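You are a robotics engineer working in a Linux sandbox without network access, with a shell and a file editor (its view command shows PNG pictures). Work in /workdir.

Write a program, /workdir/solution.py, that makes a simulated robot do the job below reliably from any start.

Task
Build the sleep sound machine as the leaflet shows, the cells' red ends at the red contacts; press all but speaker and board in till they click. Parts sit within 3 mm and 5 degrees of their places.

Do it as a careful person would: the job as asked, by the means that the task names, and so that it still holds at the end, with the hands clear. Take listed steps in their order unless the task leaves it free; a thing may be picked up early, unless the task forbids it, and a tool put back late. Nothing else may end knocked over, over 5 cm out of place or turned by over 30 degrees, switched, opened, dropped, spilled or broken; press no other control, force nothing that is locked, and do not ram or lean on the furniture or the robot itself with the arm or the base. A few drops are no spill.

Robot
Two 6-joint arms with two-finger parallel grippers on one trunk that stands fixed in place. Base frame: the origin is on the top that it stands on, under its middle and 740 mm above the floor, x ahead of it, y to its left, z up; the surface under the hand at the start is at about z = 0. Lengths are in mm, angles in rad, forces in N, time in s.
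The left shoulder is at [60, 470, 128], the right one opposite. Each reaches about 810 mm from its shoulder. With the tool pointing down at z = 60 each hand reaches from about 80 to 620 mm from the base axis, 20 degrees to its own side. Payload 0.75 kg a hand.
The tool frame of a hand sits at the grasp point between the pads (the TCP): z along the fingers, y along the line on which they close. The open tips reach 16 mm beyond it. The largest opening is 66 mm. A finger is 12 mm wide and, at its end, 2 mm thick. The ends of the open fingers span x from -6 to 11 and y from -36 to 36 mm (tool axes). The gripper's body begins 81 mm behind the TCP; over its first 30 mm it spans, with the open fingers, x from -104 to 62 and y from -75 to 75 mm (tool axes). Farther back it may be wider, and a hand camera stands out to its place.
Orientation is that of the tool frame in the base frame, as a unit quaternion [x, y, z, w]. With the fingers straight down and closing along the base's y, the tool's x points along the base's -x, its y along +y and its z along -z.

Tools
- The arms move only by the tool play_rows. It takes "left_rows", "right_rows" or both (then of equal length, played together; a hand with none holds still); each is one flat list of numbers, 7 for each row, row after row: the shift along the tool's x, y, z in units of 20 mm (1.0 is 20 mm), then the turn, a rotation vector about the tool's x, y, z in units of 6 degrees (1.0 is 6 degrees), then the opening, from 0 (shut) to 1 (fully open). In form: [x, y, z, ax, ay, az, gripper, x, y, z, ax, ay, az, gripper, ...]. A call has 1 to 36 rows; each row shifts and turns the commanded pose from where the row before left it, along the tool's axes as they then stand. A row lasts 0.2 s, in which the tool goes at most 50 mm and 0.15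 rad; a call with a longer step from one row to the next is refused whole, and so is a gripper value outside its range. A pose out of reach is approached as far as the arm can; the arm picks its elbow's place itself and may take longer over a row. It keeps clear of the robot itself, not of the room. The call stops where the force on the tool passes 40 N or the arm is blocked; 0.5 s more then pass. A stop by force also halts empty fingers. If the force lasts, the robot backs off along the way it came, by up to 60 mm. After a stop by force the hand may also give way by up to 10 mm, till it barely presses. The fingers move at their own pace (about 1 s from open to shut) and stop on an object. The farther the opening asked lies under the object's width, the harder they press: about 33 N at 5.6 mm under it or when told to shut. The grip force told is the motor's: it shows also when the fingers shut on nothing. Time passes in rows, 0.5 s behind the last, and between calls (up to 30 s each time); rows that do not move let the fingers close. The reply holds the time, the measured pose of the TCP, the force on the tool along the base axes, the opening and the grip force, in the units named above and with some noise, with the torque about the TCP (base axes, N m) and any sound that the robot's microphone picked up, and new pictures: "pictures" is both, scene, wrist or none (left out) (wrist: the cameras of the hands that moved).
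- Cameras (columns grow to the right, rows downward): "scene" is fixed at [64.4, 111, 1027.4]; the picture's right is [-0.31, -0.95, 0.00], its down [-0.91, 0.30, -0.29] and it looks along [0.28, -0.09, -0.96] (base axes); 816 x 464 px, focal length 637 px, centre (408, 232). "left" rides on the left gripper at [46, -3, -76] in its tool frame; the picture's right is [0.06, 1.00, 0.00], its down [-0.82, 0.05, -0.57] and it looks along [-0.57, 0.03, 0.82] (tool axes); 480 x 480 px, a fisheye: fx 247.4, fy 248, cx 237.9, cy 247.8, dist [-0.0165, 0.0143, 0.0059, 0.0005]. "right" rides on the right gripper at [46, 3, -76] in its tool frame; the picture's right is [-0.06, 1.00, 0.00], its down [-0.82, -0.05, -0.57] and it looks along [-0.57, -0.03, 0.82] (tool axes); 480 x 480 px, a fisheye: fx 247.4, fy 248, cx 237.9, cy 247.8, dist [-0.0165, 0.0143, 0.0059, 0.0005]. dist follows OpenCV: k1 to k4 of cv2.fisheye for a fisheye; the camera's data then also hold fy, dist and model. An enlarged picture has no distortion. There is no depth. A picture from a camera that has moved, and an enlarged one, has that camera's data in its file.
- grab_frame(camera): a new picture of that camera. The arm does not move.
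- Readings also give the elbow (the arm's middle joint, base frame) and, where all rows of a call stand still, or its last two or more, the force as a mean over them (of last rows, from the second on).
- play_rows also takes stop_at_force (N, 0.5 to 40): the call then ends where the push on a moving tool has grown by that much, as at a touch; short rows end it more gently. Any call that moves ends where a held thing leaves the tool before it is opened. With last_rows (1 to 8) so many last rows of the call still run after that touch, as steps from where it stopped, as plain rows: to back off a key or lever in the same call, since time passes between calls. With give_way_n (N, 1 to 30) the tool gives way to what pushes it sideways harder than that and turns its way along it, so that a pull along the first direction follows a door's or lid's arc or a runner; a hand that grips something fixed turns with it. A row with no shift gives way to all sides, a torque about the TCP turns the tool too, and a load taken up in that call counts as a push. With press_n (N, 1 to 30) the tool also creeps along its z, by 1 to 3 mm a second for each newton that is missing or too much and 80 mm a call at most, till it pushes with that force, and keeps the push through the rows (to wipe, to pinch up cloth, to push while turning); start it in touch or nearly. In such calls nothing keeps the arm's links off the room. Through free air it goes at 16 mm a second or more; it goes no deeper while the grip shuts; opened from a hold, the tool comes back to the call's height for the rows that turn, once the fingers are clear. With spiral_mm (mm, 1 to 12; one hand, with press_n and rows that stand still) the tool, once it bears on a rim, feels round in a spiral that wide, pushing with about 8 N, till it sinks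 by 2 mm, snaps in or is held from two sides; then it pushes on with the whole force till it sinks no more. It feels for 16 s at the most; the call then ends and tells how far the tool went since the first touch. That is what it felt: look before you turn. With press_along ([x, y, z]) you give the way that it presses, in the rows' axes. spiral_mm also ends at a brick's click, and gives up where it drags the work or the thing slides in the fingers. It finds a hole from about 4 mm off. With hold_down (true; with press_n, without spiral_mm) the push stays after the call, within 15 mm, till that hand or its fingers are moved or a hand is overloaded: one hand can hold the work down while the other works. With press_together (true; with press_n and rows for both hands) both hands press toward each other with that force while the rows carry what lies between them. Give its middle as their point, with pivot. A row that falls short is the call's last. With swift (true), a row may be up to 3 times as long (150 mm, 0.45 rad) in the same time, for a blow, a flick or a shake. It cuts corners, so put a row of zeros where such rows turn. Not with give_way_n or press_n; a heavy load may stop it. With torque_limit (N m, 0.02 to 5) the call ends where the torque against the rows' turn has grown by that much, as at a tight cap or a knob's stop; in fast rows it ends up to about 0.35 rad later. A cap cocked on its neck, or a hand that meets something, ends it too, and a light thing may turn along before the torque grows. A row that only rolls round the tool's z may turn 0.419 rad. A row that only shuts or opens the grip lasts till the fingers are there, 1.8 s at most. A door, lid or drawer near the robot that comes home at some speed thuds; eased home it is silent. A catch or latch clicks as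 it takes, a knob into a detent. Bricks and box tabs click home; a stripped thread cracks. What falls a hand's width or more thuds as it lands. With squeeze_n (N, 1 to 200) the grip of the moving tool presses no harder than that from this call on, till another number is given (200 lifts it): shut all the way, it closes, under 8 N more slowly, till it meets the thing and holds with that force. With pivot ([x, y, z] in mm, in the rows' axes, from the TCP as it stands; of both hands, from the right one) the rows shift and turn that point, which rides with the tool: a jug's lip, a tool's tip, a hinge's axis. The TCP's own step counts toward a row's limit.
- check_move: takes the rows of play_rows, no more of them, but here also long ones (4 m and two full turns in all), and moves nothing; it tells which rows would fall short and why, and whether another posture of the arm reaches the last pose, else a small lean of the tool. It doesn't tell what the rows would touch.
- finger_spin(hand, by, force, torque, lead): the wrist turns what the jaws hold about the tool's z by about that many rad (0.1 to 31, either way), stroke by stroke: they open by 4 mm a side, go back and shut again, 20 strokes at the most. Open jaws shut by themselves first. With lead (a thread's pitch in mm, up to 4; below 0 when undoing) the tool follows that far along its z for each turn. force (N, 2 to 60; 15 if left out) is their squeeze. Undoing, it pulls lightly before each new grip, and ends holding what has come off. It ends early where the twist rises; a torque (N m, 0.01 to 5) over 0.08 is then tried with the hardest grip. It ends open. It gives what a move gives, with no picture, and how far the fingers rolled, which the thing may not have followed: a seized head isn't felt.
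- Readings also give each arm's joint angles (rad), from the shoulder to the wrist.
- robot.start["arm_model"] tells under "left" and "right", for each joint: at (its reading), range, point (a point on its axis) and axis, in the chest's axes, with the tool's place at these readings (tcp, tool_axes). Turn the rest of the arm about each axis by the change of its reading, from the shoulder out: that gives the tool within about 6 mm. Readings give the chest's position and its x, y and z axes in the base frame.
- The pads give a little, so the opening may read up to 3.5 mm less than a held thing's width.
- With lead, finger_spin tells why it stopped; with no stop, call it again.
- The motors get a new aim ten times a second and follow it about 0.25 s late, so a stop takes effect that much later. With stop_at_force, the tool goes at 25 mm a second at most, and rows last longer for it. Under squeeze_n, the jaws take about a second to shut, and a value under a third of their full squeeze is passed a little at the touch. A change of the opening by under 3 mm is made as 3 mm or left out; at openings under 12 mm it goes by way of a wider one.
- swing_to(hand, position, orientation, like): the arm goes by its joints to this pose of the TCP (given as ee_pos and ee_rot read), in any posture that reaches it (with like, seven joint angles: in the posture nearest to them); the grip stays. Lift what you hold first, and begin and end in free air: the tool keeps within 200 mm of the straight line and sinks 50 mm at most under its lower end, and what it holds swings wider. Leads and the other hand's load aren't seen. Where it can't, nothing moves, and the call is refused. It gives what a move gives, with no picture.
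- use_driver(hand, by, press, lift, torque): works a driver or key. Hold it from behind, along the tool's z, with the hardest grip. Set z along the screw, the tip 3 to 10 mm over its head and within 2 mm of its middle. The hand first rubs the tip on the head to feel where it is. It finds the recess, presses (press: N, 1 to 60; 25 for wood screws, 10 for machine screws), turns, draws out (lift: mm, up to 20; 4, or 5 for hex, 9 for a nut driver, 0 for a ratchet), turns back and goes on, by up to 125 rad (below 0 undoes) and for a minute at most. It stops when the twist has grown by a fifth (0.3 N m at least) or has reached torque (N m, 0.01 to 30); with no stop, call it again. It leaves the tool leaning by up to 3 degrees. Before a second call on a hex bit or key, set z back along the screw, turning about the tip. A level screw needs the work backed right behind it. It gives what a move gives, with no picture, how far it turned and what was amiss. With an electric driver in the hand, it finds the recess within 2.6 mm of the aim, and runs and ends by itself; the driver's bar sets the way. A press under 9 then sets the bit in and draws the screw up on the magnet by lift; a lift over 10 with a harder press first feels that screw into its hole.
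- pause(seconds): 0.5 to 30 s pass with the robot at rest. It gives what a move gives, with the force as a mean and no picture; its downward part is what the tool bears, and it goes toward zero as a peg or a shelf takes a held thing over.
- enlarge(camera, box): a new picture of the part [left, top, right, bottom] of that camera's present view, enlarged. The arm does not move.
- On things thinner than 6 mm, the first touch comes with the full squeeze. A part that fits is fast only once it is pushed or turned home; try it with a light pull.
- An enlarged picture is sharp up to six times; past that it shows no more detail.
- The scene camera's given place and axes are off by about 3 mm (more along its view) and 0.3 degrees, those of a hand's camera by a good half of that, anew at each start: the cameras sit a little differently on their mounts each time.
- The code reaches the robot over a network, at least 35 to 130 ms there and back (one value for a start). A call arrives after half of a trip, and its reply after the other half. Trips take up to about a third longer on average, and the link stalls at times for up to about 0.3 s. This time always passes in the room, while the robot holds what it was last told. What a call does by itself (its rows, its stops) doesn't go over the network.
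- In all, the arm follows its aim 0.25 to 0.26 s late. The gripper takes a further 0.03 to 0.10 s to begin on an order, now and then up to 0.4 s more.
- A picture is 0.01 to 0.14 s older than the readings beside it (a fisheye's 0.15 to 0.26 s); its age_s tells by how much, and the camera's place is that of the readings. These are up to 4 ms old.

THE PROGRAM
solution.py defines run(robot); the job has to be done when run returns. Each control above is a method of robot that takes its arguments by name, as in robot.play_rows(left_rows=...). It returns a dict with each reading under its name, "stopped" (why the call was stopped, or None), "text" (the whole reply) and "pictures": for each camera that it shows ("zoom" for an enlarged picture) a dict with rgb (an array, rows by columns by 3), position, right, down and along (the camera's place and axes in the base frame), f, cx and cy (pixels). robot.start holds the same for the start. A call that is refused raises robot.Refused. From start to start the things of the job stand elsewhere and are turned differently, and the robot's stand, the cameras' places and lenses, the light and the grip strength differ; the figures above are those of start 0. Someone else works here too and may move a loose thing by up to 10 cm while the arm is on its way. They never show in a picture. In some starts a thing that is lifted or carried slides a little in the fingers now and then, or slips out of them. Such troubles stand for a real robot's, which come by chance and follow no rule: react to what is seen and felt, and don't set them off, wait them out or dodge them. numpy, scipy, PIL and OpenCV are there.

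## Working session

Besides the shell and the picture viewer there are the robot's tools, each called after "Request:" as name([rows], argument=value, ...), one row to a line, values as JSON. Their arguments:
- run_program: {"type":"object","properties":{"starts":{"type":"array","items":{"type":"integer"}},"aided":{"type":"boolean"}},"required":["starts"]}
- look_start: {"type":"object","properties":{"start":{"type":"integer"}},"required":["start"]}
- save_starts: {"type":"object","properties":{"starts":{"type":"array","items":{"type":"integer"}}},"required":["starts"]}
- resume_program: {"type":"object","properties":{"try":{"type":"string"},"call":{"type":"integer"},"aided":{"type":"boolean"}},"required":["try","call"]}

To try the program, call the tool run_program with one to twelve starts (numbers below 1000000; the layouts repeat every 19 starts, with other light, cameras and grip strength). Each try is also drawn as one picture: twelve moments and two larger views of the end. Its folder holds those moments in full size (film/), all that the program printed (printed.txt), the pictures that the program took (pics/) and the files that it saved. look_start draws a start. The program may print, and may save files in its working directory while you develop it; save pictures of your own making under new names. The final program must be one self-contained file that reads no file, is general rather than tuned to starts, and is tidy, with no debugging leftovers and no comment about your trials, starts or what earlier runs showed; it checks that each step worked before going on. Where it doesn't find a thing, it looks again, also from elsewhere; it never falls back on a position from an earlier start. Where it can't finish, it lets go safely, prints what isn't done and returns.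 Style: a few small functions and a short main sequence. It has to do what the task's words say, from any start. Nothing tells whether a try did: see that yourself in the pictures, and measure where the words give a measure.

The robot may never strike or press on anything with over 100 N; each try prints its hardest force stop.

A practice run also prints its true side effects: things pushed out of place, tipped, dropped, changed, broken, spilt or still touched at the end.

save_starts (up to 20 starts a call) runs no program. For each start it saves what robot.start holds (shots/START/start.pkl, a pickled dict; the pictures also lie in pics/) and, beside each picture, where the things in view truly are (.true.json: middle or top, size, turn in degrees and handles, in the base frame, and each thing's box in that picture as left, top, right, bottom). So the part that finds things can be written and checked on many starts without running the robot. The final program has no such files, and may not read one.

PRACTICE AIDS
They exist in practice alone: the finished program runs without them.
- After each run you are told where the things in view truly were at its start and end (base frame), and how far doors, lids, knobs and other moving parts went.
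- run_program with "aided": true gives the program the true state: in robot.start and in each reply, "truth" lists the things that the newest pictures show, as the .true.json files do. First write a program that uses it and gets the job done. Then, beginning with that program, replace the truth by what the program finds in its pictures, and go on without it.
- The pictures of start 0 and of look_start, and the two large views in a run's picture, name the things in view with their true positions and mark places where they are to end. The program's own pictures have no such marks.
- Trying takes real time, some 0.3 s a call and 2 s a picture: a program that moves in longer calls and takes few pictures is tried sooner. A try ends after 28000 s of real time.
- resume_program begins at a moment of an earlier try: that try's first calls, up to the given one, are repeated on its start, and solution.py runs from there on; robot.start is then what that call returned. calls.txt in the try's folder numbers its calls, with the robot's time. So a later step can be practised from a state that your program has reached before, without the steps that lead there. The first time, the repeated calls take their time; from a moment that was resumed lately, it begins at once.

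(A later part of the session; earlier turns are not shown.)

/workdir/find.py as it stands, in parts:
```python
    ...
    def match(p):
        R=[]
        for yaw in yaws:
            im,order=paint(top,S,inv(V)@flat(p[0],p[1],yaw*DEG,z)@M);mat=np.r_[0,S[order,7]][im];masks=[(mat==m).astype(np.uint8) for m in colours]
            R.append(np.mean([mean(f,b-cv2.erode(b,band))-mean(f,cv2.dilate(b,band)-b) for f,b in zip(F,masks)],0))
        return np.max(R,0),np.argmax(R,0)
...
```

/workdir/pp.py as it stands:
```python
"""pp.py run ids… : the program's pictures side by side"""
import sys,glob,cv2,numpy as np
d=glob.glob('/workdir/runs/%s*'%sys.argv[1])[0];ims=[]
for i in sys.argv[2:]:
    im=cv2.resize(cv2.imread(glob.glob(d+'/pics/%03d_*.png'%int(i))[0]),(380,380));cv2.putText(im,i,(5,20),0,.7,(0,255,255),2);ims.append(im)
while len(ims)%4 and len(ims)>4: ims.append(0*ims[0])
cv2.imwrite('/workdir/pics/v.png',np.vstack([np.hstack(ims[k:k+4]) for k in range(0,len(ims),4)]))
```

View /workdir/pics/v.png

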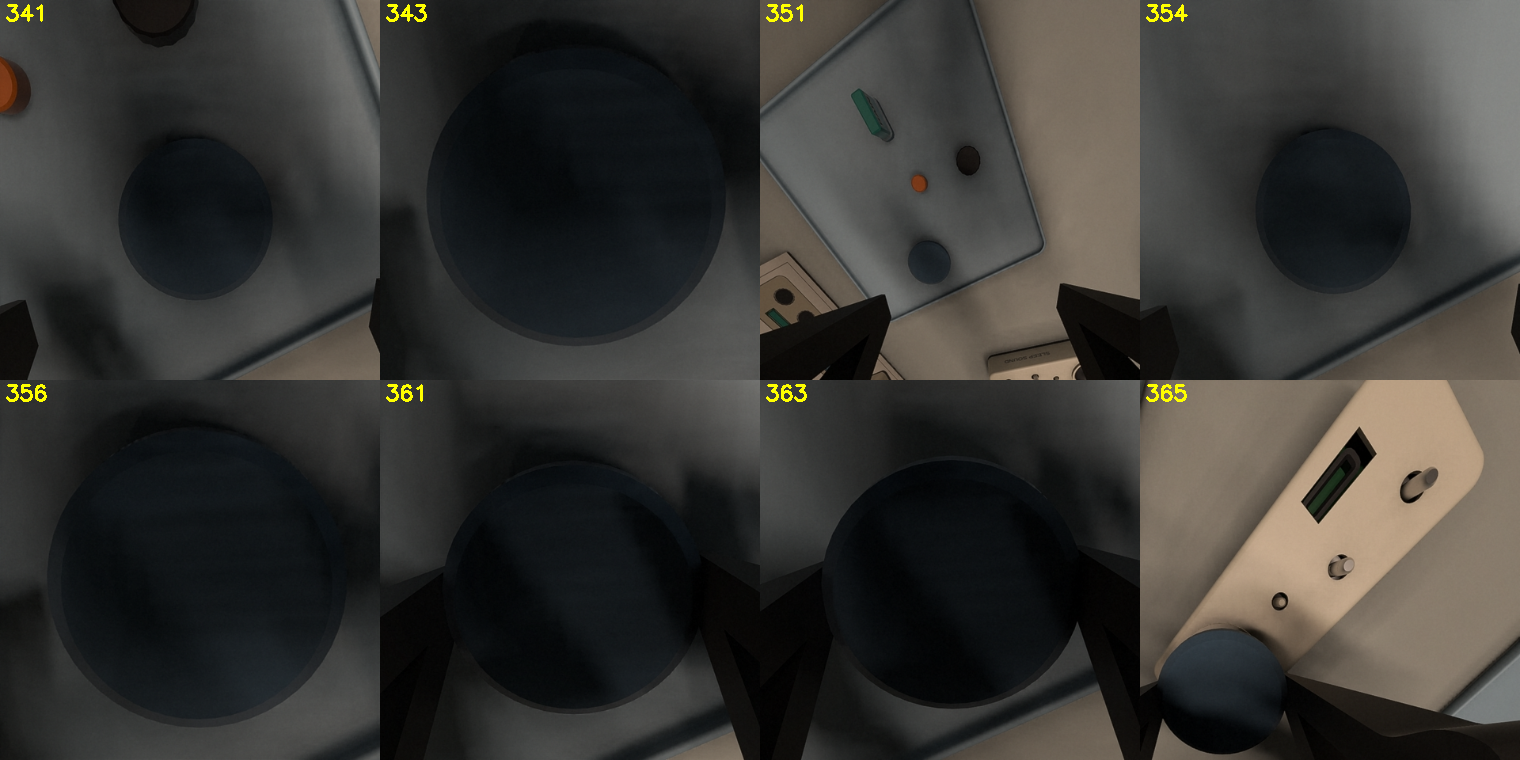

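```bash
cd /workdir; ls runs/058_start4003/pics/*.png | sed 's/.*\///;s/_zoom.png//' | tr '\n' ' '; ls runs/058_start4003/film
```

```text
000_left.png 000_right.png 000_scene.png 004 007 010 013 016 018 021 024 027 031 034 037 040 043 045 048 051 054 057 060 062 068 071 073 074 079 091 116 118 120 126 128 131 132 137 148 172 174 176 182 184 186 187 192 195 200 203 205 210 212 215 216 220 224 229 233 236 238 240 245 248 250 251 255 269 272 274 282 284 287 292 294 296 297 302 318 320 322 327 329 331 332 337 347 350 352 357 359 361 362 366 370 373 375 377 378 382 385 388 390 393 394 398 401 404 405 409 421 423 425 430 432 435 436 440 454 457 460 462 464 466 468 473 475 477 478 483 498 500 503 00_0s.png
01_39s.png
02_81s.png
03_123s.png
04_186s.png
05_264s.png
06_329s.png
07_460s.png
08_636s.png
09_788s.png
10_922s.png
11_1024s.png
```

```bash
cd /workdir; python3 pp.py 058_start4003 331 337 347 361 377 393 404 421 435 454 457 498
```

```text
(no output)
```

View /workdir/pics/v.png

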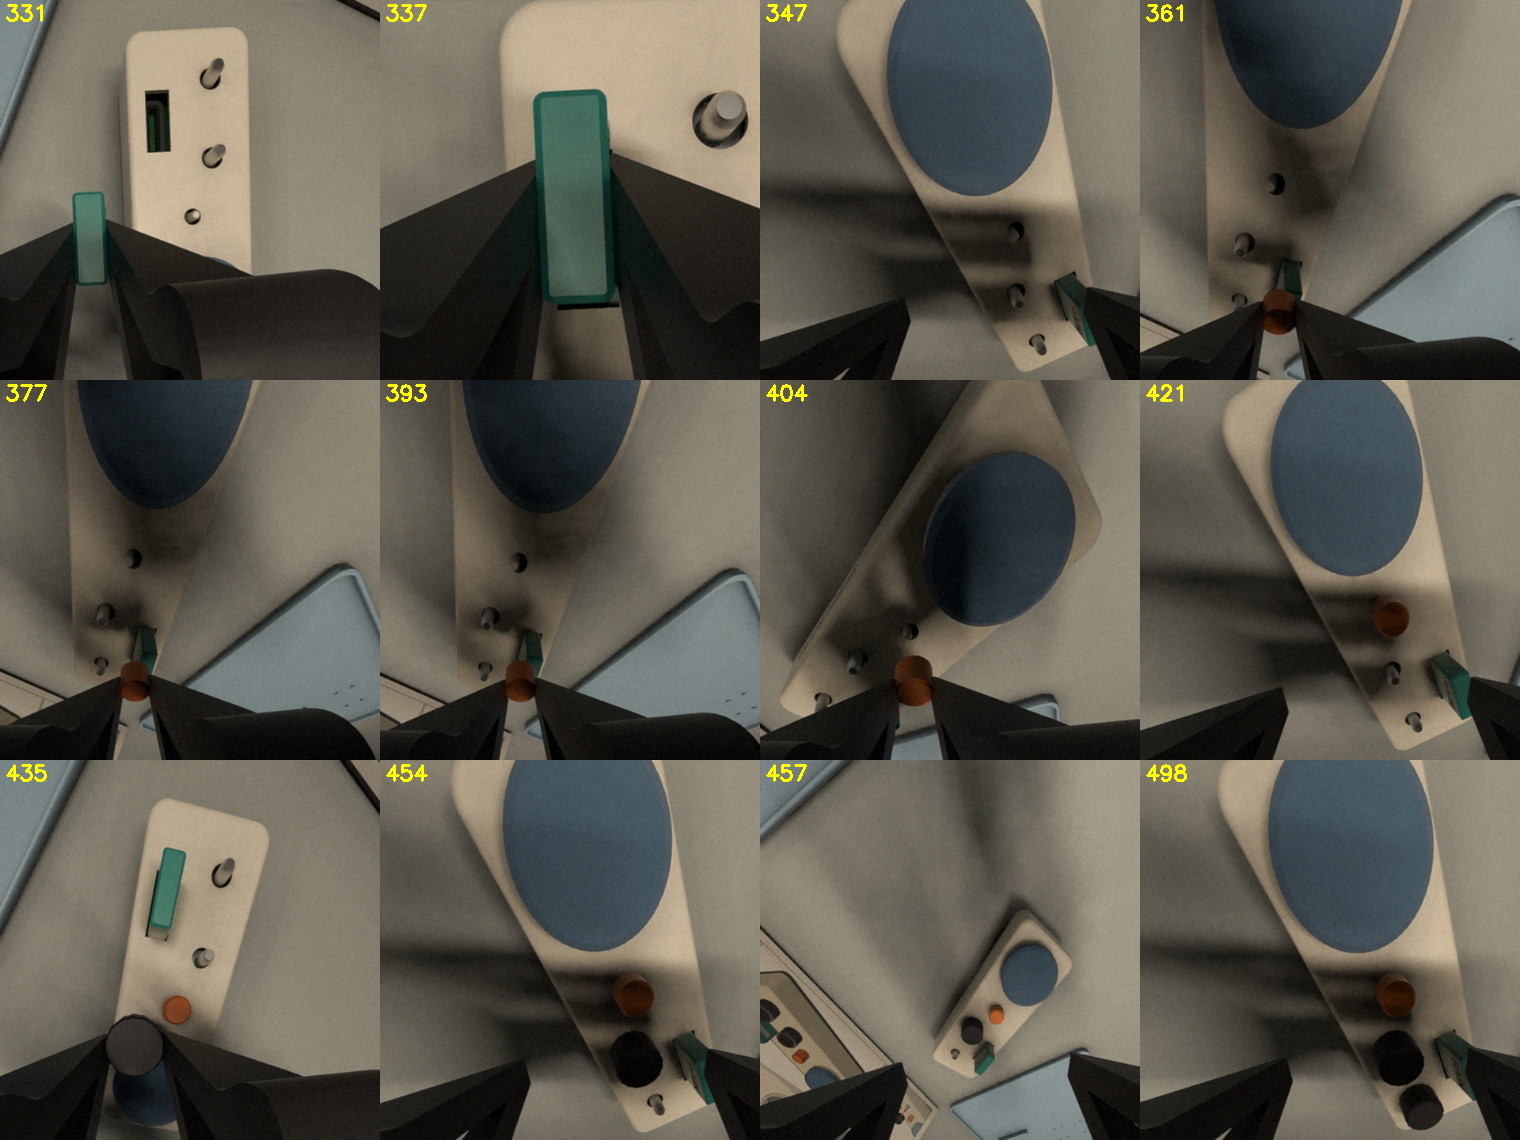

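```bash
cd /workdir; cat > probe.py <<'E'
def run(robot):
    print(robot.start['text'])
    r = robot.grab_frame(camera='scene')
    print([ (t.get('name'), t.get('middle')) for t in r.get('truth', []) ] if isinstance(r.get('truth'), list) else r.get('truth'))
E
cp probe.py solution.py; cat devrun.py | head -120
```

```text
"""dev wrapper: logs, pickles state"""
import sys,pickle,os,time,traceback,numpy as np,cv2,importlib
sys.path.insert(0,'/workdir')
np.set_printoptions(suppress=True,precision=2,linewidth=220)
K=np.array([1,1,1,57.3,57.3,57.3])
class Proxy:
    def __init__(s,robot): s._r=robot;s.start=robot.start;s.Refused=robot.Refused;s.n=0;s.resumed=None;s.truth=robot.start.get('truth');s.last=robot.start
    def __getattr__(s,k):
        f=getattr(s._r,k)
        def g(**a):
            r=f(**a);s.n+=1;s.last=r if 'time' in r else s.last
            if r.get('pictures'): s.truth=r.get('truth')
            x=[l for l in r['text'].split('\n') if not l.startswith(('left_','right_','chest','time','stops so far','left joints','right joints','head pan')) and k!='enlarge']
            if x: print('   [%d]'%s.n,' | '.join(x)[:400])
            return r
        return g
def setup(sol,robot):
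    sys.stdout=open('log.txt','w',buffering=1);P=Proxy(robot);pics=[];os.makedirs('dev',exist_ok=True)
    def note(kind,*a):
        if kind=='resume': return P.resumed
        if kind=='slid':
            if a[1]>1.05*a[0]: print('  slid %.2f %.2f'%a[:2],a[2]*K)
        elif kind=='look':
            arm,pic=a;pic.id=P.n;pic.meta=dict(side=arm.side,truth=P.truth,reading=arm.reading(),errors=arm.errors,width=arm.width(),grey=arm.grey,fits=[],chassis=arm.chassis)
        elif kind=='fit':
            pic,name,S,T0,T,m=a
            if not hasattr(pic,'meta'): return
            pic.meta['fits'].append((name,S,T0,T,m,pic.pose))
            pickle.dump(dict(pic.meta,rgb=np.clip(pic.rgb+.5,0,255).astype('uint8'),focal=pic.focal,centre=pic.centre+.5,pose=pic.pose,hidden=np.packbits(pic.hidden>0)),open('dev/%04d.pkl'%pic.id,'wb'))
            if sys._getframe(2).f_code.co_name!='locate': print('  fit %d %s %.2f'%(pic.id,name,m),sol.to_vector(sol.inv(T0)@T)*K)
        elif kind=='match': print('  match %d %s %.2f+%.2f'%(P.n,*a[:3]),a[3][:3,3].round(1),'%.0f'%(sol.yaw_of(a[3])*57.3))
        elif kind=='cal':
            x,r=a
            if sys._getframe(2).f_code.co_name=='calibrate': print('cal',x[1:6]*57.3,x[6:9],x[9:12]*57.3,x[12:14],'%.1f'%(x[14]*57.3),'rms',r)
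        elif kind=='survey': print('  survey',a[0],[(p.name,*T[:2,3].round().astype(int).tolist()) for p,T in a[1]])
        elif kind=='plan': print('  plan %s %.1f'%a[:2],'axis',a[2].in_hand[2,:3],'w',a[2].width)
        elif kind=='push':
            F,arm,T=a;h=arm.hold
            if h and h.seat is None: h=None
            d=sol.to_vector(sol.inv(arm.chassis@h.part.seat)@arm.pose()@h.in_hand@sol.inv(h.seat)@h.part.seat)*K if h else (arm.pose()-T)[:3,3]
            print('  push',F,d,'F',np.array(arm.reply[arm.side+'_ft_force']),arm.width())
        elif kind in('held',): print('  held',a[0]*K,'%.2f'%a[1])
        elif kind=='seated': print('SEATED',a[0],a[1]*K,'%.2f'%a[2]);print('TRUTH',[(t['name'][-7:],t['centre'],t['yaw'],t['tilt'],t['foot_top_z']) for t in P.truth or [] if 'chassis' in t['name'] or a[0] in t['name'].split()[-1]])
        elif kind=='state':
            arms,parts=a;i=sum(p.placed for p in parts);print('=====',i,'call',P.n,'t %.0f'%P.last.get('time',0))
            pickle.dump(({h:{k:(v if k!='loose' else [(parts.index(p),T) for p,T in v]) for k,v in arm.__dict__.items() if k not in('robot','reply','hold')} for h,arm in arms.items()},[p.placed for p in parts],P.n),open('state%d.pkl'%i,'wb'))
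        else: print('  ',kind,*a)
    sol.note=note;return P
def restore(sol,P,file):
    A,done,P.n=pickle.load(open(file,'rb'));parts=sol.parts_in_order();arms={}
    for p,d in zip(parts,done): p.placed=p.home=d
    for h,d in A.items():
        a=arms[h]=sol.Arm.__new__(sol.Arm);a.lag=np.zeros(6);a.clicked=False;a.snags=[];a.missed=None;a.__dict__.update(d,robot=P,reply=P.start,hold=None,loose=[(parts[i],T) for i,T in d['loose']])
    return arms,parts
def main(robot,source,resume=None,patch=None):
    import types
    sol=types.ModuleType('sol');sys.modules['sol']=sol;exec(compile(source,'sol.py','exec'),sol.__dict__);P=setup(sol,robot)
    if patch: patch(sol)
    try:
        if resume: P.resumed=restore(sol,P,resume)[::-1]
        sol.run(P)
    except Exception: traceback.print_exc(file=sys.stdout)
    print('END t %.0f calls %d'%(P.last.get('time',0),P.n))
```

Request:
resume_program(try="058_start4003", call=294, aided=true)

```text
start 4003: the program ran to its end; ended at 689 s after 1 calls; force stops 0; side effects: hush cartridge is still touched; picture: runs/059_start4003/film.png
truly, at the start (base frame, mm): sound machine chassis middle [273.0, 74.0, 17.0], turned 26.0 degrees; small speaker middle [243.0, 244.0, 19.0], turned -85.0 degrees; circuit board middle [315.0, 335.0, 28.0], turned -100.0 degrees; lithium cell middle [212.0, 347.0, 11.0], turned -85.0 degrees; lithium cell middle [257.0, 350.0, 11.0], turned 95.0 degrees; sound machine cover middle [338.0, -207.0, 25.0], turned -91.0 degrees; speaker grille middle [236.0, -150.0, 12.0], turned -91.0 degrees; sound cartridge middle [270.0, -265.0, 23.0], turned -91.0 degrees; power button middle [265.0, -210.0, 11.0], turned -91.0 degrees; control knob middle [215.0, -204.0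, 12.0], turned -91.0 degrees; control knob middle [77.0, -312.0, 8.0], turned -13.0 degrees; cover tray middle [280.0, -206.0, 6.0], turned -91.0 degrees; leaflet middle [525.0, -7.0, 133.0], turned -88.0 degrees; cell tray middle [286.0, 300.0, 7.0], turned -85.0 degrees
truly, at the end (base frame, mm): sound machine chassis middle [271.0, 78.0, 17.0], turned 29.0 degrees; small speaker middle [227.0, 54.0, 25.0], turned -100.0 degrees; circuit board middle [295.0, 91.0, 41.0], turned 31.0 degrees; lithium cell middle [289.0, 103.0, 17.0], turned 29.0 degrees; lithium cell middle [302.0, 81.0, 17.0], turned 29.0 degrees; sound machine cover middle [271.0, 78.0, 27.0], turned 29.0 degrees; speaker grille middle [228.0, 54.0, 49.0], turned 91.0 degrees; sound cartridge middle [296.0, 109.0, 52.0], turned 29.0 degrees; power button middle [263.0, -213.0, 11.0], turned -92.0 degrees; control knob middle [213.0, -207.0, 12.0], turned -92.0 degrees; control knob middle [77.0, -312.0, 8.0], turned -13.0 degrees; cell tray middle [286.0, 300.0, 7.0], turned -85.0 degrees; leaflet middle [525.0, -7.0, 133.0], turned -88.0 degrees; cover tray middle [278.0, -209.0, 6.0], turned -92.0 degrees
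time: 689.3
left_ee_pos: [331.6, 428.7, 195.5]
left_ee_rot: [-0.029, 0.999, -0.003, -0.023]
left_ft_force: [0.1, 0.1, 0.9]
left_wrist_torque: [0.01, -0.03, 0.0]
left_gripper_width: 65.5
left_grip_force: 0.0
left_joint angles: [0.141, -0.241, 0.0, 1.941, 0.014, 1.487, 0.195]
left_elbow: [45.9, 472.0, 433.9]
right_ee_pos: [288.3, 106.1, 69.8]
right_ee_rot: [0.926, 0.245, 0.281, -0.065]
right_ft_force: [1.8, 11.5, 14.9]
right_wrist_torque: [-0.02, -0.1, -0.07]
right_gripper_width: 7.8
right_grip_force: 33.3
right_joint angles: [1.326, 0.754, 0.0, 1.051, -0.517, 0.986, -2.121]
right_elbow: [120.0, -229.1, 306.0]
right joints allow a turn about the tool's z of: [5.061, -0.873]
chest position: [0.1, -0.1, 128.1]
chest axes: [[1.0, 0.0, 0.0001], [0.0, 1.0, 0.0], [-0.0001, 0.0, 1.0]]
[('sound machine chassis', None), ('small speaker', None), ('circuit board', None), ('lithium cell', None), ('lithium cell', None), ('sound machine cover', None), ('speaker grille', None), ('sound cartridge', None), ('power button', None), ('control knob', None), ('control knob', None), ('cell tray', None), ('leaflet', None), ('cover tray', None)]
```

```bash
cd /workdir; cat > probe.py <<'E'
def run(robot):
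    print('\n'.join(l for l in robot.start['text'].split('\n') if not l.startswith(('left', 'chest', 'right_j', 'right_el', 'right joints'))))
    r = robot.grab_frame(camera='scene')
    print([(t['name'][-9:], t['centre'], t['yaw'], t['tilt']) for t in r.get('truth', []) if any(k in t['name'] for k in ('chassis', 'board', 'cartr', 'machine cover'))])
E
cp probe.py solution.py
```

```text
(no output)
```

Request:
resume_program(try="058_start4003", call=293, aided=true)

```text
start 4003: the program ran to its end; ended at 688 s after 1 calls; force stops 0; side effects: hush cartridge is still touched; picture: runs/060_start4003/film.png
truly, at the start (base frame, mm): sound machine chassis middle [273.0, 74.0, 17.0], turned 26.0 degrees; small speaker middle [243.0, 244.0, 19.0], turned -85.0 degrees; circuit board middle [315.0, 335.0, 28.0], turned -100.0 degrees; lithium cell middle [212.0, 347.0, 11.0], turned -85.0 degrees; lithium cell middle [257.0, 350.0, 11.0], turned 95.0 degrees; sound machine cover middle [338.0, -207.0, 25.0], turned -91.0 degrees; speaker grille middle [236.0, -150.0, 12.0], turned -91.0 degrees; sound cartridge middle [270.0, -265.0, 23.0], turned -91.0 degrees; power button middle [265.0, -210.0, 11.0], turned -91.0 degrees; control knob middle [215.0, -204.0, 12.0], turned -91.0 degrees; control knob middle [77.0, -312.0, 8.0], turned -13.0 degrees; cover tray middle [280.0, -206.0, 6.0], turned -91.0 degrees; leaflet middle [525.0, -7.0, 133.0], turned -88.0 degrees; cell tray middle [286.0, 300.0, 7.0], turned -85.0 degrees
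truly, at the end (base frame, mm): sound machine chassis middle [271.0, 78.0, 17.0], turned 29.0 degrees; small speaker middle [227.0, 54.0, 25.0], turned -100.0 degrees; circuit board middle [295.0, 91.0, 41.0], turned 31.0 degrees; lithium cell middle [289.0, 103.0, 17.0], turned 29.0 degrees; lithium cell middle [302.0, 81.0, 17.0], turned 29.0 degrees; sound machine cover middle [271.0, 78.0, 27.0], turned 29.0 degrees; speaker grille middle [228.0, 54.0, 49.0], turned 91.0 degrees; sound cartridge middle [297.0, 110.0, 53.0], turned 29.0 degrees; power button middle [263.0, -213.0, 11.0], turned -92.0 degrees; control knob middle [213.0, -207.0, 12.0], turned -92.0 degrees; control knob middle [77.0, -312.0, 8.0], turned -13.0 degrees; cell tray middle [286.0, 300.0, 7.0], turned -85.0 degrees; leaflet middle [525.0, -7.0, 133.0], turned -88.0 degrees; cover tray middle [278.0, -209.0, 6.0], turned -92.0 degrees
time: 688.0
right_ee_pos: [288.6, 106.6, 70.6]
right_ee_rot: [0.925, 0.245, 0.282, -0.065]
right_ft_force: [-0.8, -1.3, 12.2]
right_wrist_torque: [0.36, -0.16, 0.13]
right_gripper_width: 8.0
right_grip_force: 33.3
[('e chassis', [271.0, 78.0, 17.0], 29.0, 0), ('uit board', [295.0, 91.0, 41.0], 31.0, 1), ('ine cover', [271.0, 78.0, 27.0], 29.0, 0), ('cartridge', [297.0, 110.0, 53.0], 29.0, 1)]
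```

Request:
resume_program(try="058_start4003", call=291, aided=true)

```text
start 4003: the program ran to its end; ended at 686 s after 1 calls; force stops 0; side effects: hush cartridge is still touched; picture: runs/061_start4003/film.png
truly, at the start (base frame, mm): sound machine chassis middle [273.0, 74.0, 17.0], turned 26.0 degrees; small speaker middle [243.0, 244.0, 19.0], turned -85.0 degrees; circuit board middle [315.0, 335.0, 28.0], turned -100.0 degrees; lithium cell middle [212.0, 347.0, 11.0], turned -85.0 degrees; lithium cell middle [257.0, 350.0, 11.0], turned 95.0 degrees; sound machine cover middle [338.0, -207.0, 25.0], turned -91.0 degrees; speaker grille middle [236.0, -150.0, 12.0], turned -91.0 degrees; sound cartridge middle [270.0, -265.0, 23.0], turned -91.0 degrees; power button middle [265.0, -210.0, 11.0], turned -91.0 degrees; control knob middle [215.0, -204.0, 12.0], turned -91.0 degrees; control knob middle [77.0, -312.0, 8.0], turned -13.0 degrees; cover tray middle [280.0, -206.0, 6.0], turned -91.0 degrees; leaflet middle [525.0, -7.0, 133.0], turned -88.0 degrees; cell tray middle [286.0, 300.0, 7.0], turned -85.0 degrees
truly, at the end (base frame, mm): sound machine chassis middle [271.0, 78.0, 17.0], turned 29.0 degrees; small speaker middle [227.0, 54.0, 25.0], turned -100.0 degrees; circuit board middle [295.0, 91.0, 41.0], turned 31.0 degrees; lithium cell middle [289.0, 103.0, 17.0], turned 29.0 degrees; lithium cell middle [302.0, 81.0, 17.0], turned 29.0 degrees; sound machine cover middle [271.0, 78.0, 27.0], turned 29.0 degrees; speaker grille middle [228.0, 54.0, 49.0], turned 91.0 degrees; sound cartridge middle [297.0, 110.0, 53.0], turned 29.0 degrees; power button middle [263.0, -213.0, 11.0], turned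 -92.0 degrees; control knob middle [213.0, -207.0, 12.0], turned -92.0 degrees; control knob middle [77.0, -312.0, 8.0], turned -13.0 degrees; cell tray middle [286.0, 300.0, 7.0], turned -85.0 degrees; leaflet middle [525.0, -7.0, 133.0], turned -88.0 degrees; cover tray middle [278.0, -209.0, 6.0], turned -92.0 degrees
time: 685.5
right_ee_pos: [288.4, 106.7, 71.0]
right_ee_rot: [0.926, 0.245, 0.28, -0.065]
right_ft_force: [-3.4, -6.6, 7.7]
right_wrist_torque: [-0.18, 0.11, -0.11]
right_gripper_width: 8.0
right_grip_force: 33.3
heard: pop
[('e chassis', [271.0, 78.0, 17.0], 29.0, 0), ('uit board', [295.0, 91.0, 41.0], 31.0, 1), ('ine cover', [271.0, 78.0, 27.0], 29.0, 0), ('cartridge', [297.0, 110.0, 53.0], 29.0, 2)]
```

```bash
cd /workdir; cmp solution.py probe.py && echo probe; grep -l "heard: pop\|heard:.*pop" runs/*/log.txt 2>/dev/null | wc -l; ls runs/*/log.txt | wc -l; grep -h "heard" runs/*/log.txt | sed 's/.*heard: //; s/ |.*//' | sort | uniq -c
```

```text
probe
1
125
      1 pop
    541 snap
      2 thud
```

Request:
resume_program(try="058_start4003", call=292, aided=true)

```text
start 4003: the program ran to its end; ended at 687 s after 1 calls; force stops 0; side effects: hush cartridge is still touched; picture: runs/062_start4003/film.png
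truly, at the start (base frame, mm): sound machine chassis middle [273.0, 74.0, 17.0], turned 26.0 degrees; small speaker middle [243.0, 244.0, 19.0], turned -85.0 degrees; circuit board middle [315.0, 335.0, 28.0], turned -100.0 degrees; lithium cell middle [212.0, 347.0, 11.0], turned -85.0 degrees; lithium cell middle [257.0, 350.0, 11.0], turned 95.0 degrees; sound machine cover middle [338.0, -207.0, 25.0], turned -91.0 degrees; speaker grille middle [236.0, -150.0, 12.0], turned -91.0 degrees; sound cartridge middle [270.0, -265.0, 23.0], turned -91.0 degrees; power button middle [265.0, -210.0, 11.0], turned -91.0 degrees; control knob middle [215.0, -204.0, 12.0], turned -91.0 degrees; control knob middle [77.0, -312.0, 8.0], turned -13.0 degrees; cover tray middle [280.0, -206.0, 6.0], turned -91.0 degrees; leaflet middle [525.0, -7.0, 133.0], turned -88.0 degrees; cell tray middle [286.0, 300.0, 7.0], turned -85.0 degrees
truly, at the end (base frame, mm): sound machine chassis middle [271.0, 78.0, 17.0], turned 29.0 degrees; circuit board middle [295.0, 91.0, 41.0], turned 31.0 degrees; sound machine cover middle [271.0, 78.0, 27.0], turned 29.0 degrees; speaker grille middle [228.0, 54.0, 49.0], turned 91.0 degrees; sound cartridge middle [297.0, 110.0, 53.0], turned 29.0 degrees; power button middle [263.0, -213.0, 11.0], turned -92.0 degrees; control knob middle [213.0, -207.0, 12.0], turned -92.0 degrees; control knob middle [77.0, -312.0, 8.0], turned -13.0 degrees; cell tray middle [286.0, 300.0, 7.0], turned -85.0 degrees; leaflet middle [525.0, -7.0, 133.0], turned -88.0 degrees; cover tray middle [278.0, -209.0, 6.0], turned -92.0 degrees
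time: 686.8
right_ee_pos: [288.5, 106.8, 70.7]
right_ee_rot: [0.925, 0.247, 0.282, -0.063]
right_ft_force: [-1.0, -1.1, 8.6]
right_wrist_torque: [0.12, -0.11, 0.06]
right_gripper_width: 8.0
right_grip_force: 33.3
heard: snap
[('e chassis', [271.0, 78.0, 17.0], 29.0, 0), ('uit board', [295.0, 91.0, 41.0], 31.0, 1), ('ine cover', [271.0, 78.0, 27.0], 29.0, 0), ('cartridge', [297.0, 110.0, 53.0], 29.0, 2)]
```

```bash
cd /workdir; cp cand_v5.py solution.py; f=$(grep -l "heard:.*pop" runs/*/log.txt); echo $f; grep -n -B22 -A22 "heard:.*pop" $f | cut -c1-170
python3 - <<'E'
import glob,re,numpy as np,collections
D=collections.defaultdict(list)
for f in sorted(glob.glob('/workdir/runs/*/log.txt')):
    if int(f.split('/')[3][:3])<20: continue
    for l in open(f):
        m=re.match(r'SEATED (\w+) \[(.*)\] ([\d.-]+)',l)
        if m: D[m[1]].append([*map(float,m[2].split()),float(m[3])])
np.set_printoptions(precision=2,suppress=True,linewidth=200)
for k,v in D.items():
    v=np.array(v);print(k,len(v),'z pct',np.percentile(v[:,2],[0,5,50,95,100]),'match',np.percentile(v[:,6],[0,5,50]))
E
```

```text
runs/041_start68/log.txt
254-  held [-0.31  0.02 -0.52 -0.58  0.34  0.02] 0.73
255-  fit 207 cover 0.70 [-0.05  0.07  0.01  0.19  0.1  -0.06]
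256-  fit 207 cover 0.70 [-0.    0.03  0.01  0.06  0.01 -0.01]
257-  held [-0.   -0.01 -0.01 -0.19  0.1   0.06] 0.70
258-  fit 209 chassis 0.75 [ 0.3   0.83 -1.05  0.3  -0.22  0.09]
259-  fit 209 chassis 0.75 [-0.   -0.01 -1.04  0.3  -0.21  0.01]
260-  fit 209 chassis 0.75 [ 0.01  0.01 -1.05  0.3  -0.22 -0.01]
261-  fit 210 cover 0.78 [ 0.32 -0.33 -0.21 -0.56 -0.26  0.1 ]
262-  fit 210 cover 0.79 [ 0.03 -0.02 -0.02 -0.04  0.    0.  ]
263-  held [-0.2  -0.08  0.22  0.56 -0.26 -0.1 ] 0.78
264-   settle [ 1.92 -0.64  0.55]
265-   settle [-0.36 -0.13 -0.48]
266-   settle [-0.58 -0.34 -0.21]
267-  fit 214 cover 0.72 [-0.32  0.27  0.21  0.45  0.21 -0.01]
268-  fit 214 cover 0.72 [-0.01  0.03  0.    0.05  0.    0.  ]
269-  held [ 0.22  0.06 -0.21 -0.45  0.21  0.01] 0.72
270-  push 0 [-0.22 -0.16  2.75  0.04 -0.02  0.04] F [0.2 0.5 6.4] 57.0
271-  push 4 [-0.41 -0.2   2.47  0.07  0.09  0.15] F [0.7 1.2 7.5] 57.0
272-  push 8 [-0.41 -0.21  2.27  0.07  0.09  0.15] F [ 1.1  3.  12.4] 57.0
273-   [218] heard: snap
274-  push 12 [-0.4  -0.71  1.47 -0.04  0.12  0.03] F [ 0.  -1.7 14.1] 57.0
275-  push 1 [-0.36 -0.62  1.47 -0.04  0.12  0.03] F [-2.5 -5.6  5.5] 57.0
276:   [220] heard: pop
277-   [221] heard: snap
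278-  fit 224 chassis 0.80 [-0.59 -1.44  0.32 -0.29  0.14  0.11]
279-  fit 224 chassis 0.80 [ 0.   -0.    0.32 -0.29  0.14 -0.  ]
280-  fit 224 chassis 0.80 [-0.   -0.    0.32 -0.29  0.14  0.  ]
281-  fit 224 cover 0.89 [-0.08 -0.47  0.23 -0.71  0.2   0.04]
282-SEATED cover [-0.08 -0.47  0.23 -0.71  0.2   0.04] 0.89
283-TRUTH [('chassis', [290.0, -11.0, 17.0], 22.0, 0, [0.0, 34.0]), ('e cover', [290.0, -11.0, 27.0], 22.0, 0, [6.0, 47.0])]
284-===== 5 call 224 t 522
285-  plan grille 0.6 axis [ 0.  0. -1.] w 47
286-  match 226 grille 0.77+0.60 [ 286.1 -158.9    4. ] -0
287-  plan grille 0.6 axis [ 0.  0. -1.] w 47
288-  fit 228 grille 0.56 [-0.05  0.54  0.11 -0.01 -0.02 -0.  ]
289-   settle [-0.19  0.88  0.93]
290-   settle [-0.19  0.58  0.03]
291-   grasp [ 0.7  -0.35  0.1 ]
292-   width 45.4
293-  fit 233 grille 0.45 [ 0.87  0.12  0.29  0.82 -0.75 -0.15]
294-  fit 233 grille 0.45 [-0.02  0.15 -0.01  0.62 -0.14 -0.15]
295-  held [-0.74 -0.02 -0.29 -0.82 -0.75  0.16] 0.45
296-  fit 235 grille 0.57 [-0.05  0.   -0.02 -0.07  0.36  0.19]
297-  fit 235 grille 0.57 [-0.09  0.05 -0.01  0.17  0.32  0.18]
298-  held [-0.01  0.01  0.01  0.07  0.36 -0.19] 0.57
cell 282 z pct [-5.8  -3.57  2.05  4.32  5.65] match [0.23 0.35 0.67]
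speaker 69 z pct [-0.78 -0.47 -0.02  0.29  0.78] match [0.96 1.12 1.27]
board 68 z pct [-1.32 -0.77 -0.05  0.59  0.77] match [0.52 0.54 0.75]
cover 67 z pct [-0.33 -0.05  0.05  0.64  0.91] match [0.79 0.85 0.94]
grille 75 z pct [-0.36 -0.18  0.42  1.37  2.34] match [0.61 0.74 0.86]
cartridge 68 z pct [-2.44 -1.75 -0.15  0.97  1.47] match [0.35 0.47 0.7 ]
button 68 z pct [-2.19 -1.34 -0.34  0.44  0.77] match [0.55 0.57 0.77]
knob 136 z pct [-1.76 -1.27 -0.43  0.37  1.02] match [0.12 0.48 0.92]
```

```bash
cd /workdir; cat > cl.py <<'E'
"""cl.py run [from to]: compact call list with picture numbers"""
import sys,glob,os
d=glob.glob('/workdir/runs/%s*'%sys.argv[1])[0]
pics=sorted(int(os.path.basename(f)[:3]) for f in glob.glob(d+'/pics/*_zoom.png'));k=0;t0=0;out=[]
a,b=map(int,sys.argv[2:4]) if len(sys.argv)>2 else (0,9999)
for l in open(d+'/calls.txt'):
    w=l.split()
    if not w[0].isdigit(): continue
    n,t=int(w[0]),float(w[1])
    s='[%d:p%d]'%(n,pics[k]) if w[3]=='enlarge' else '%.1f'%(t-t0)
    k+=w[3]=='enlarge';t0=t
    if a<=n<=b: out.append(s)
print(' '.join(out))
E
python3 cl.py 058_start4002 200 345; echo; python3 cl.py 058_start4011 190 270; grep -h "^TRUTH.*grille" runs/*/log.txt | sed "s/.*grille', \[[^,]*,[^,]*, \([0-9.]*\)\].*/\1/" | sort | uniq -c
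```

```text
[200:p239] 3.6 [202:p241] 4.7 [204:p244] 2.0 [206:p246] 3.3 3.4 6.6 1.4 [211:p251] 2.8 [213:p253] 4.7 [215:p255] [216:p256] 4.6 3.6 3.6 [220:p261] 7.5 1.0 0.9 1.0 1.6 1.4 3.3 6.5 0.7 [230:p272] 3.4 [232:p274] 2.3 [234:p276] 3.1 3.3 5.2 1.5 [239:p281] 2.9 [241:p283] 4.0 [243:p285] [244:p286] 3.9 3.5 3.6 [248:p291] 4.9 0.9 1.0 1.0 0.9 1.0 1.0 2.5 1.4 3.4 3.6 1.0 [261:p304] 4.8 [263:p307] 2.3 [265:p309] 3.0 3.2 6.0 0.9 [270:p314] 2.7 [272:p316] 4.4 [274:p318] [275:p319] 4.1 3.6 3.5 [279:p324] 5.3 0.8 1.0 1.2 1.0 1.0 1.1 1.2 1.4 3.7 [290:p335] 2.0 3.4 6.6 1.4 [295:p340] 8.5 2.9 4.8 1.0 0.9 1.0 1.0 1.0 0.9 1.0 1.0 0.8 1.0 1.9 7.1 1.5 [312:p358] 1.2 2.7 7.7 [316:p363] 3.3 3.4 6.1 1.0 [321:p368] 2.6 [323:p370] 1.9 [325:p372] [326:p373] 4.3 3.6 3.6 [330:p377] 5.3 0.8 1.0 0.9 1.2 1.8 1.8 3.4 6.2 1.4 [341:p389] 3.7 [343:p391] 2.6 [345:p393]

4.4 1.4 [192:p232] 5.2 4.2 0.8 [196:p236] 3.7 [198:p238] 6.1 [200:p240] 2.1 [202:p243] 3.1 3.2 6.6 1.4 [207:p248] 2.8 [209:p250] 3.8 [211:p252] [212:p253] 4.6 3.5 3.4 [216:p258] 7.4 1.0 0.9 1.0 1.0 0.9 1.0 2.4 1.7 3.4 4.2 0.8 [229:p272] 3.7 [231:p274] 2.3 [233:p276] 3.0 3.4 5.2 1.5 [238:p281] 2.7 [240:p283] 4.1 [242:p286] [243:p287] 4.0 3.6 3.6 [247:p291] 4.9 0.9 1.0 1.0 1.0 1.0 2.1 1.4 3.4 4.4 1.0 [259:p304] 3.7 [261:p306] 2.3 [263:p308] 3.0 3.1 5.6 1.0 [268:p313] 2.7 [270:p315]
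     43 49.0
      5 50.0
```

```bash
cd /workdir; python3 pp.py 058_start4002 318 324 335 340 358 363 372 389; grep -B6 "^TRUTH.*grille', \[[^,]*,[^,]*, 50.0" runs/*/log.txt | grep -c SEATED; for f in $(grep -l "^TRUTH.*grille', \[[^,]*,[^,]*, 50.0" runs/*/log.txt); do echo $f $(grep -B12 "^TRUTH.*grille', \[[^,]*,[^,]*, 50.0" $f | grep -c snap); done
```

```text
5
runs/022_start0/log.txt 0
runs/028_start1/log.txt 0
runs/028_start2/log.txt 0
runs/028_start5/log.txt 0
runs/041_start53/log.txt 0
```

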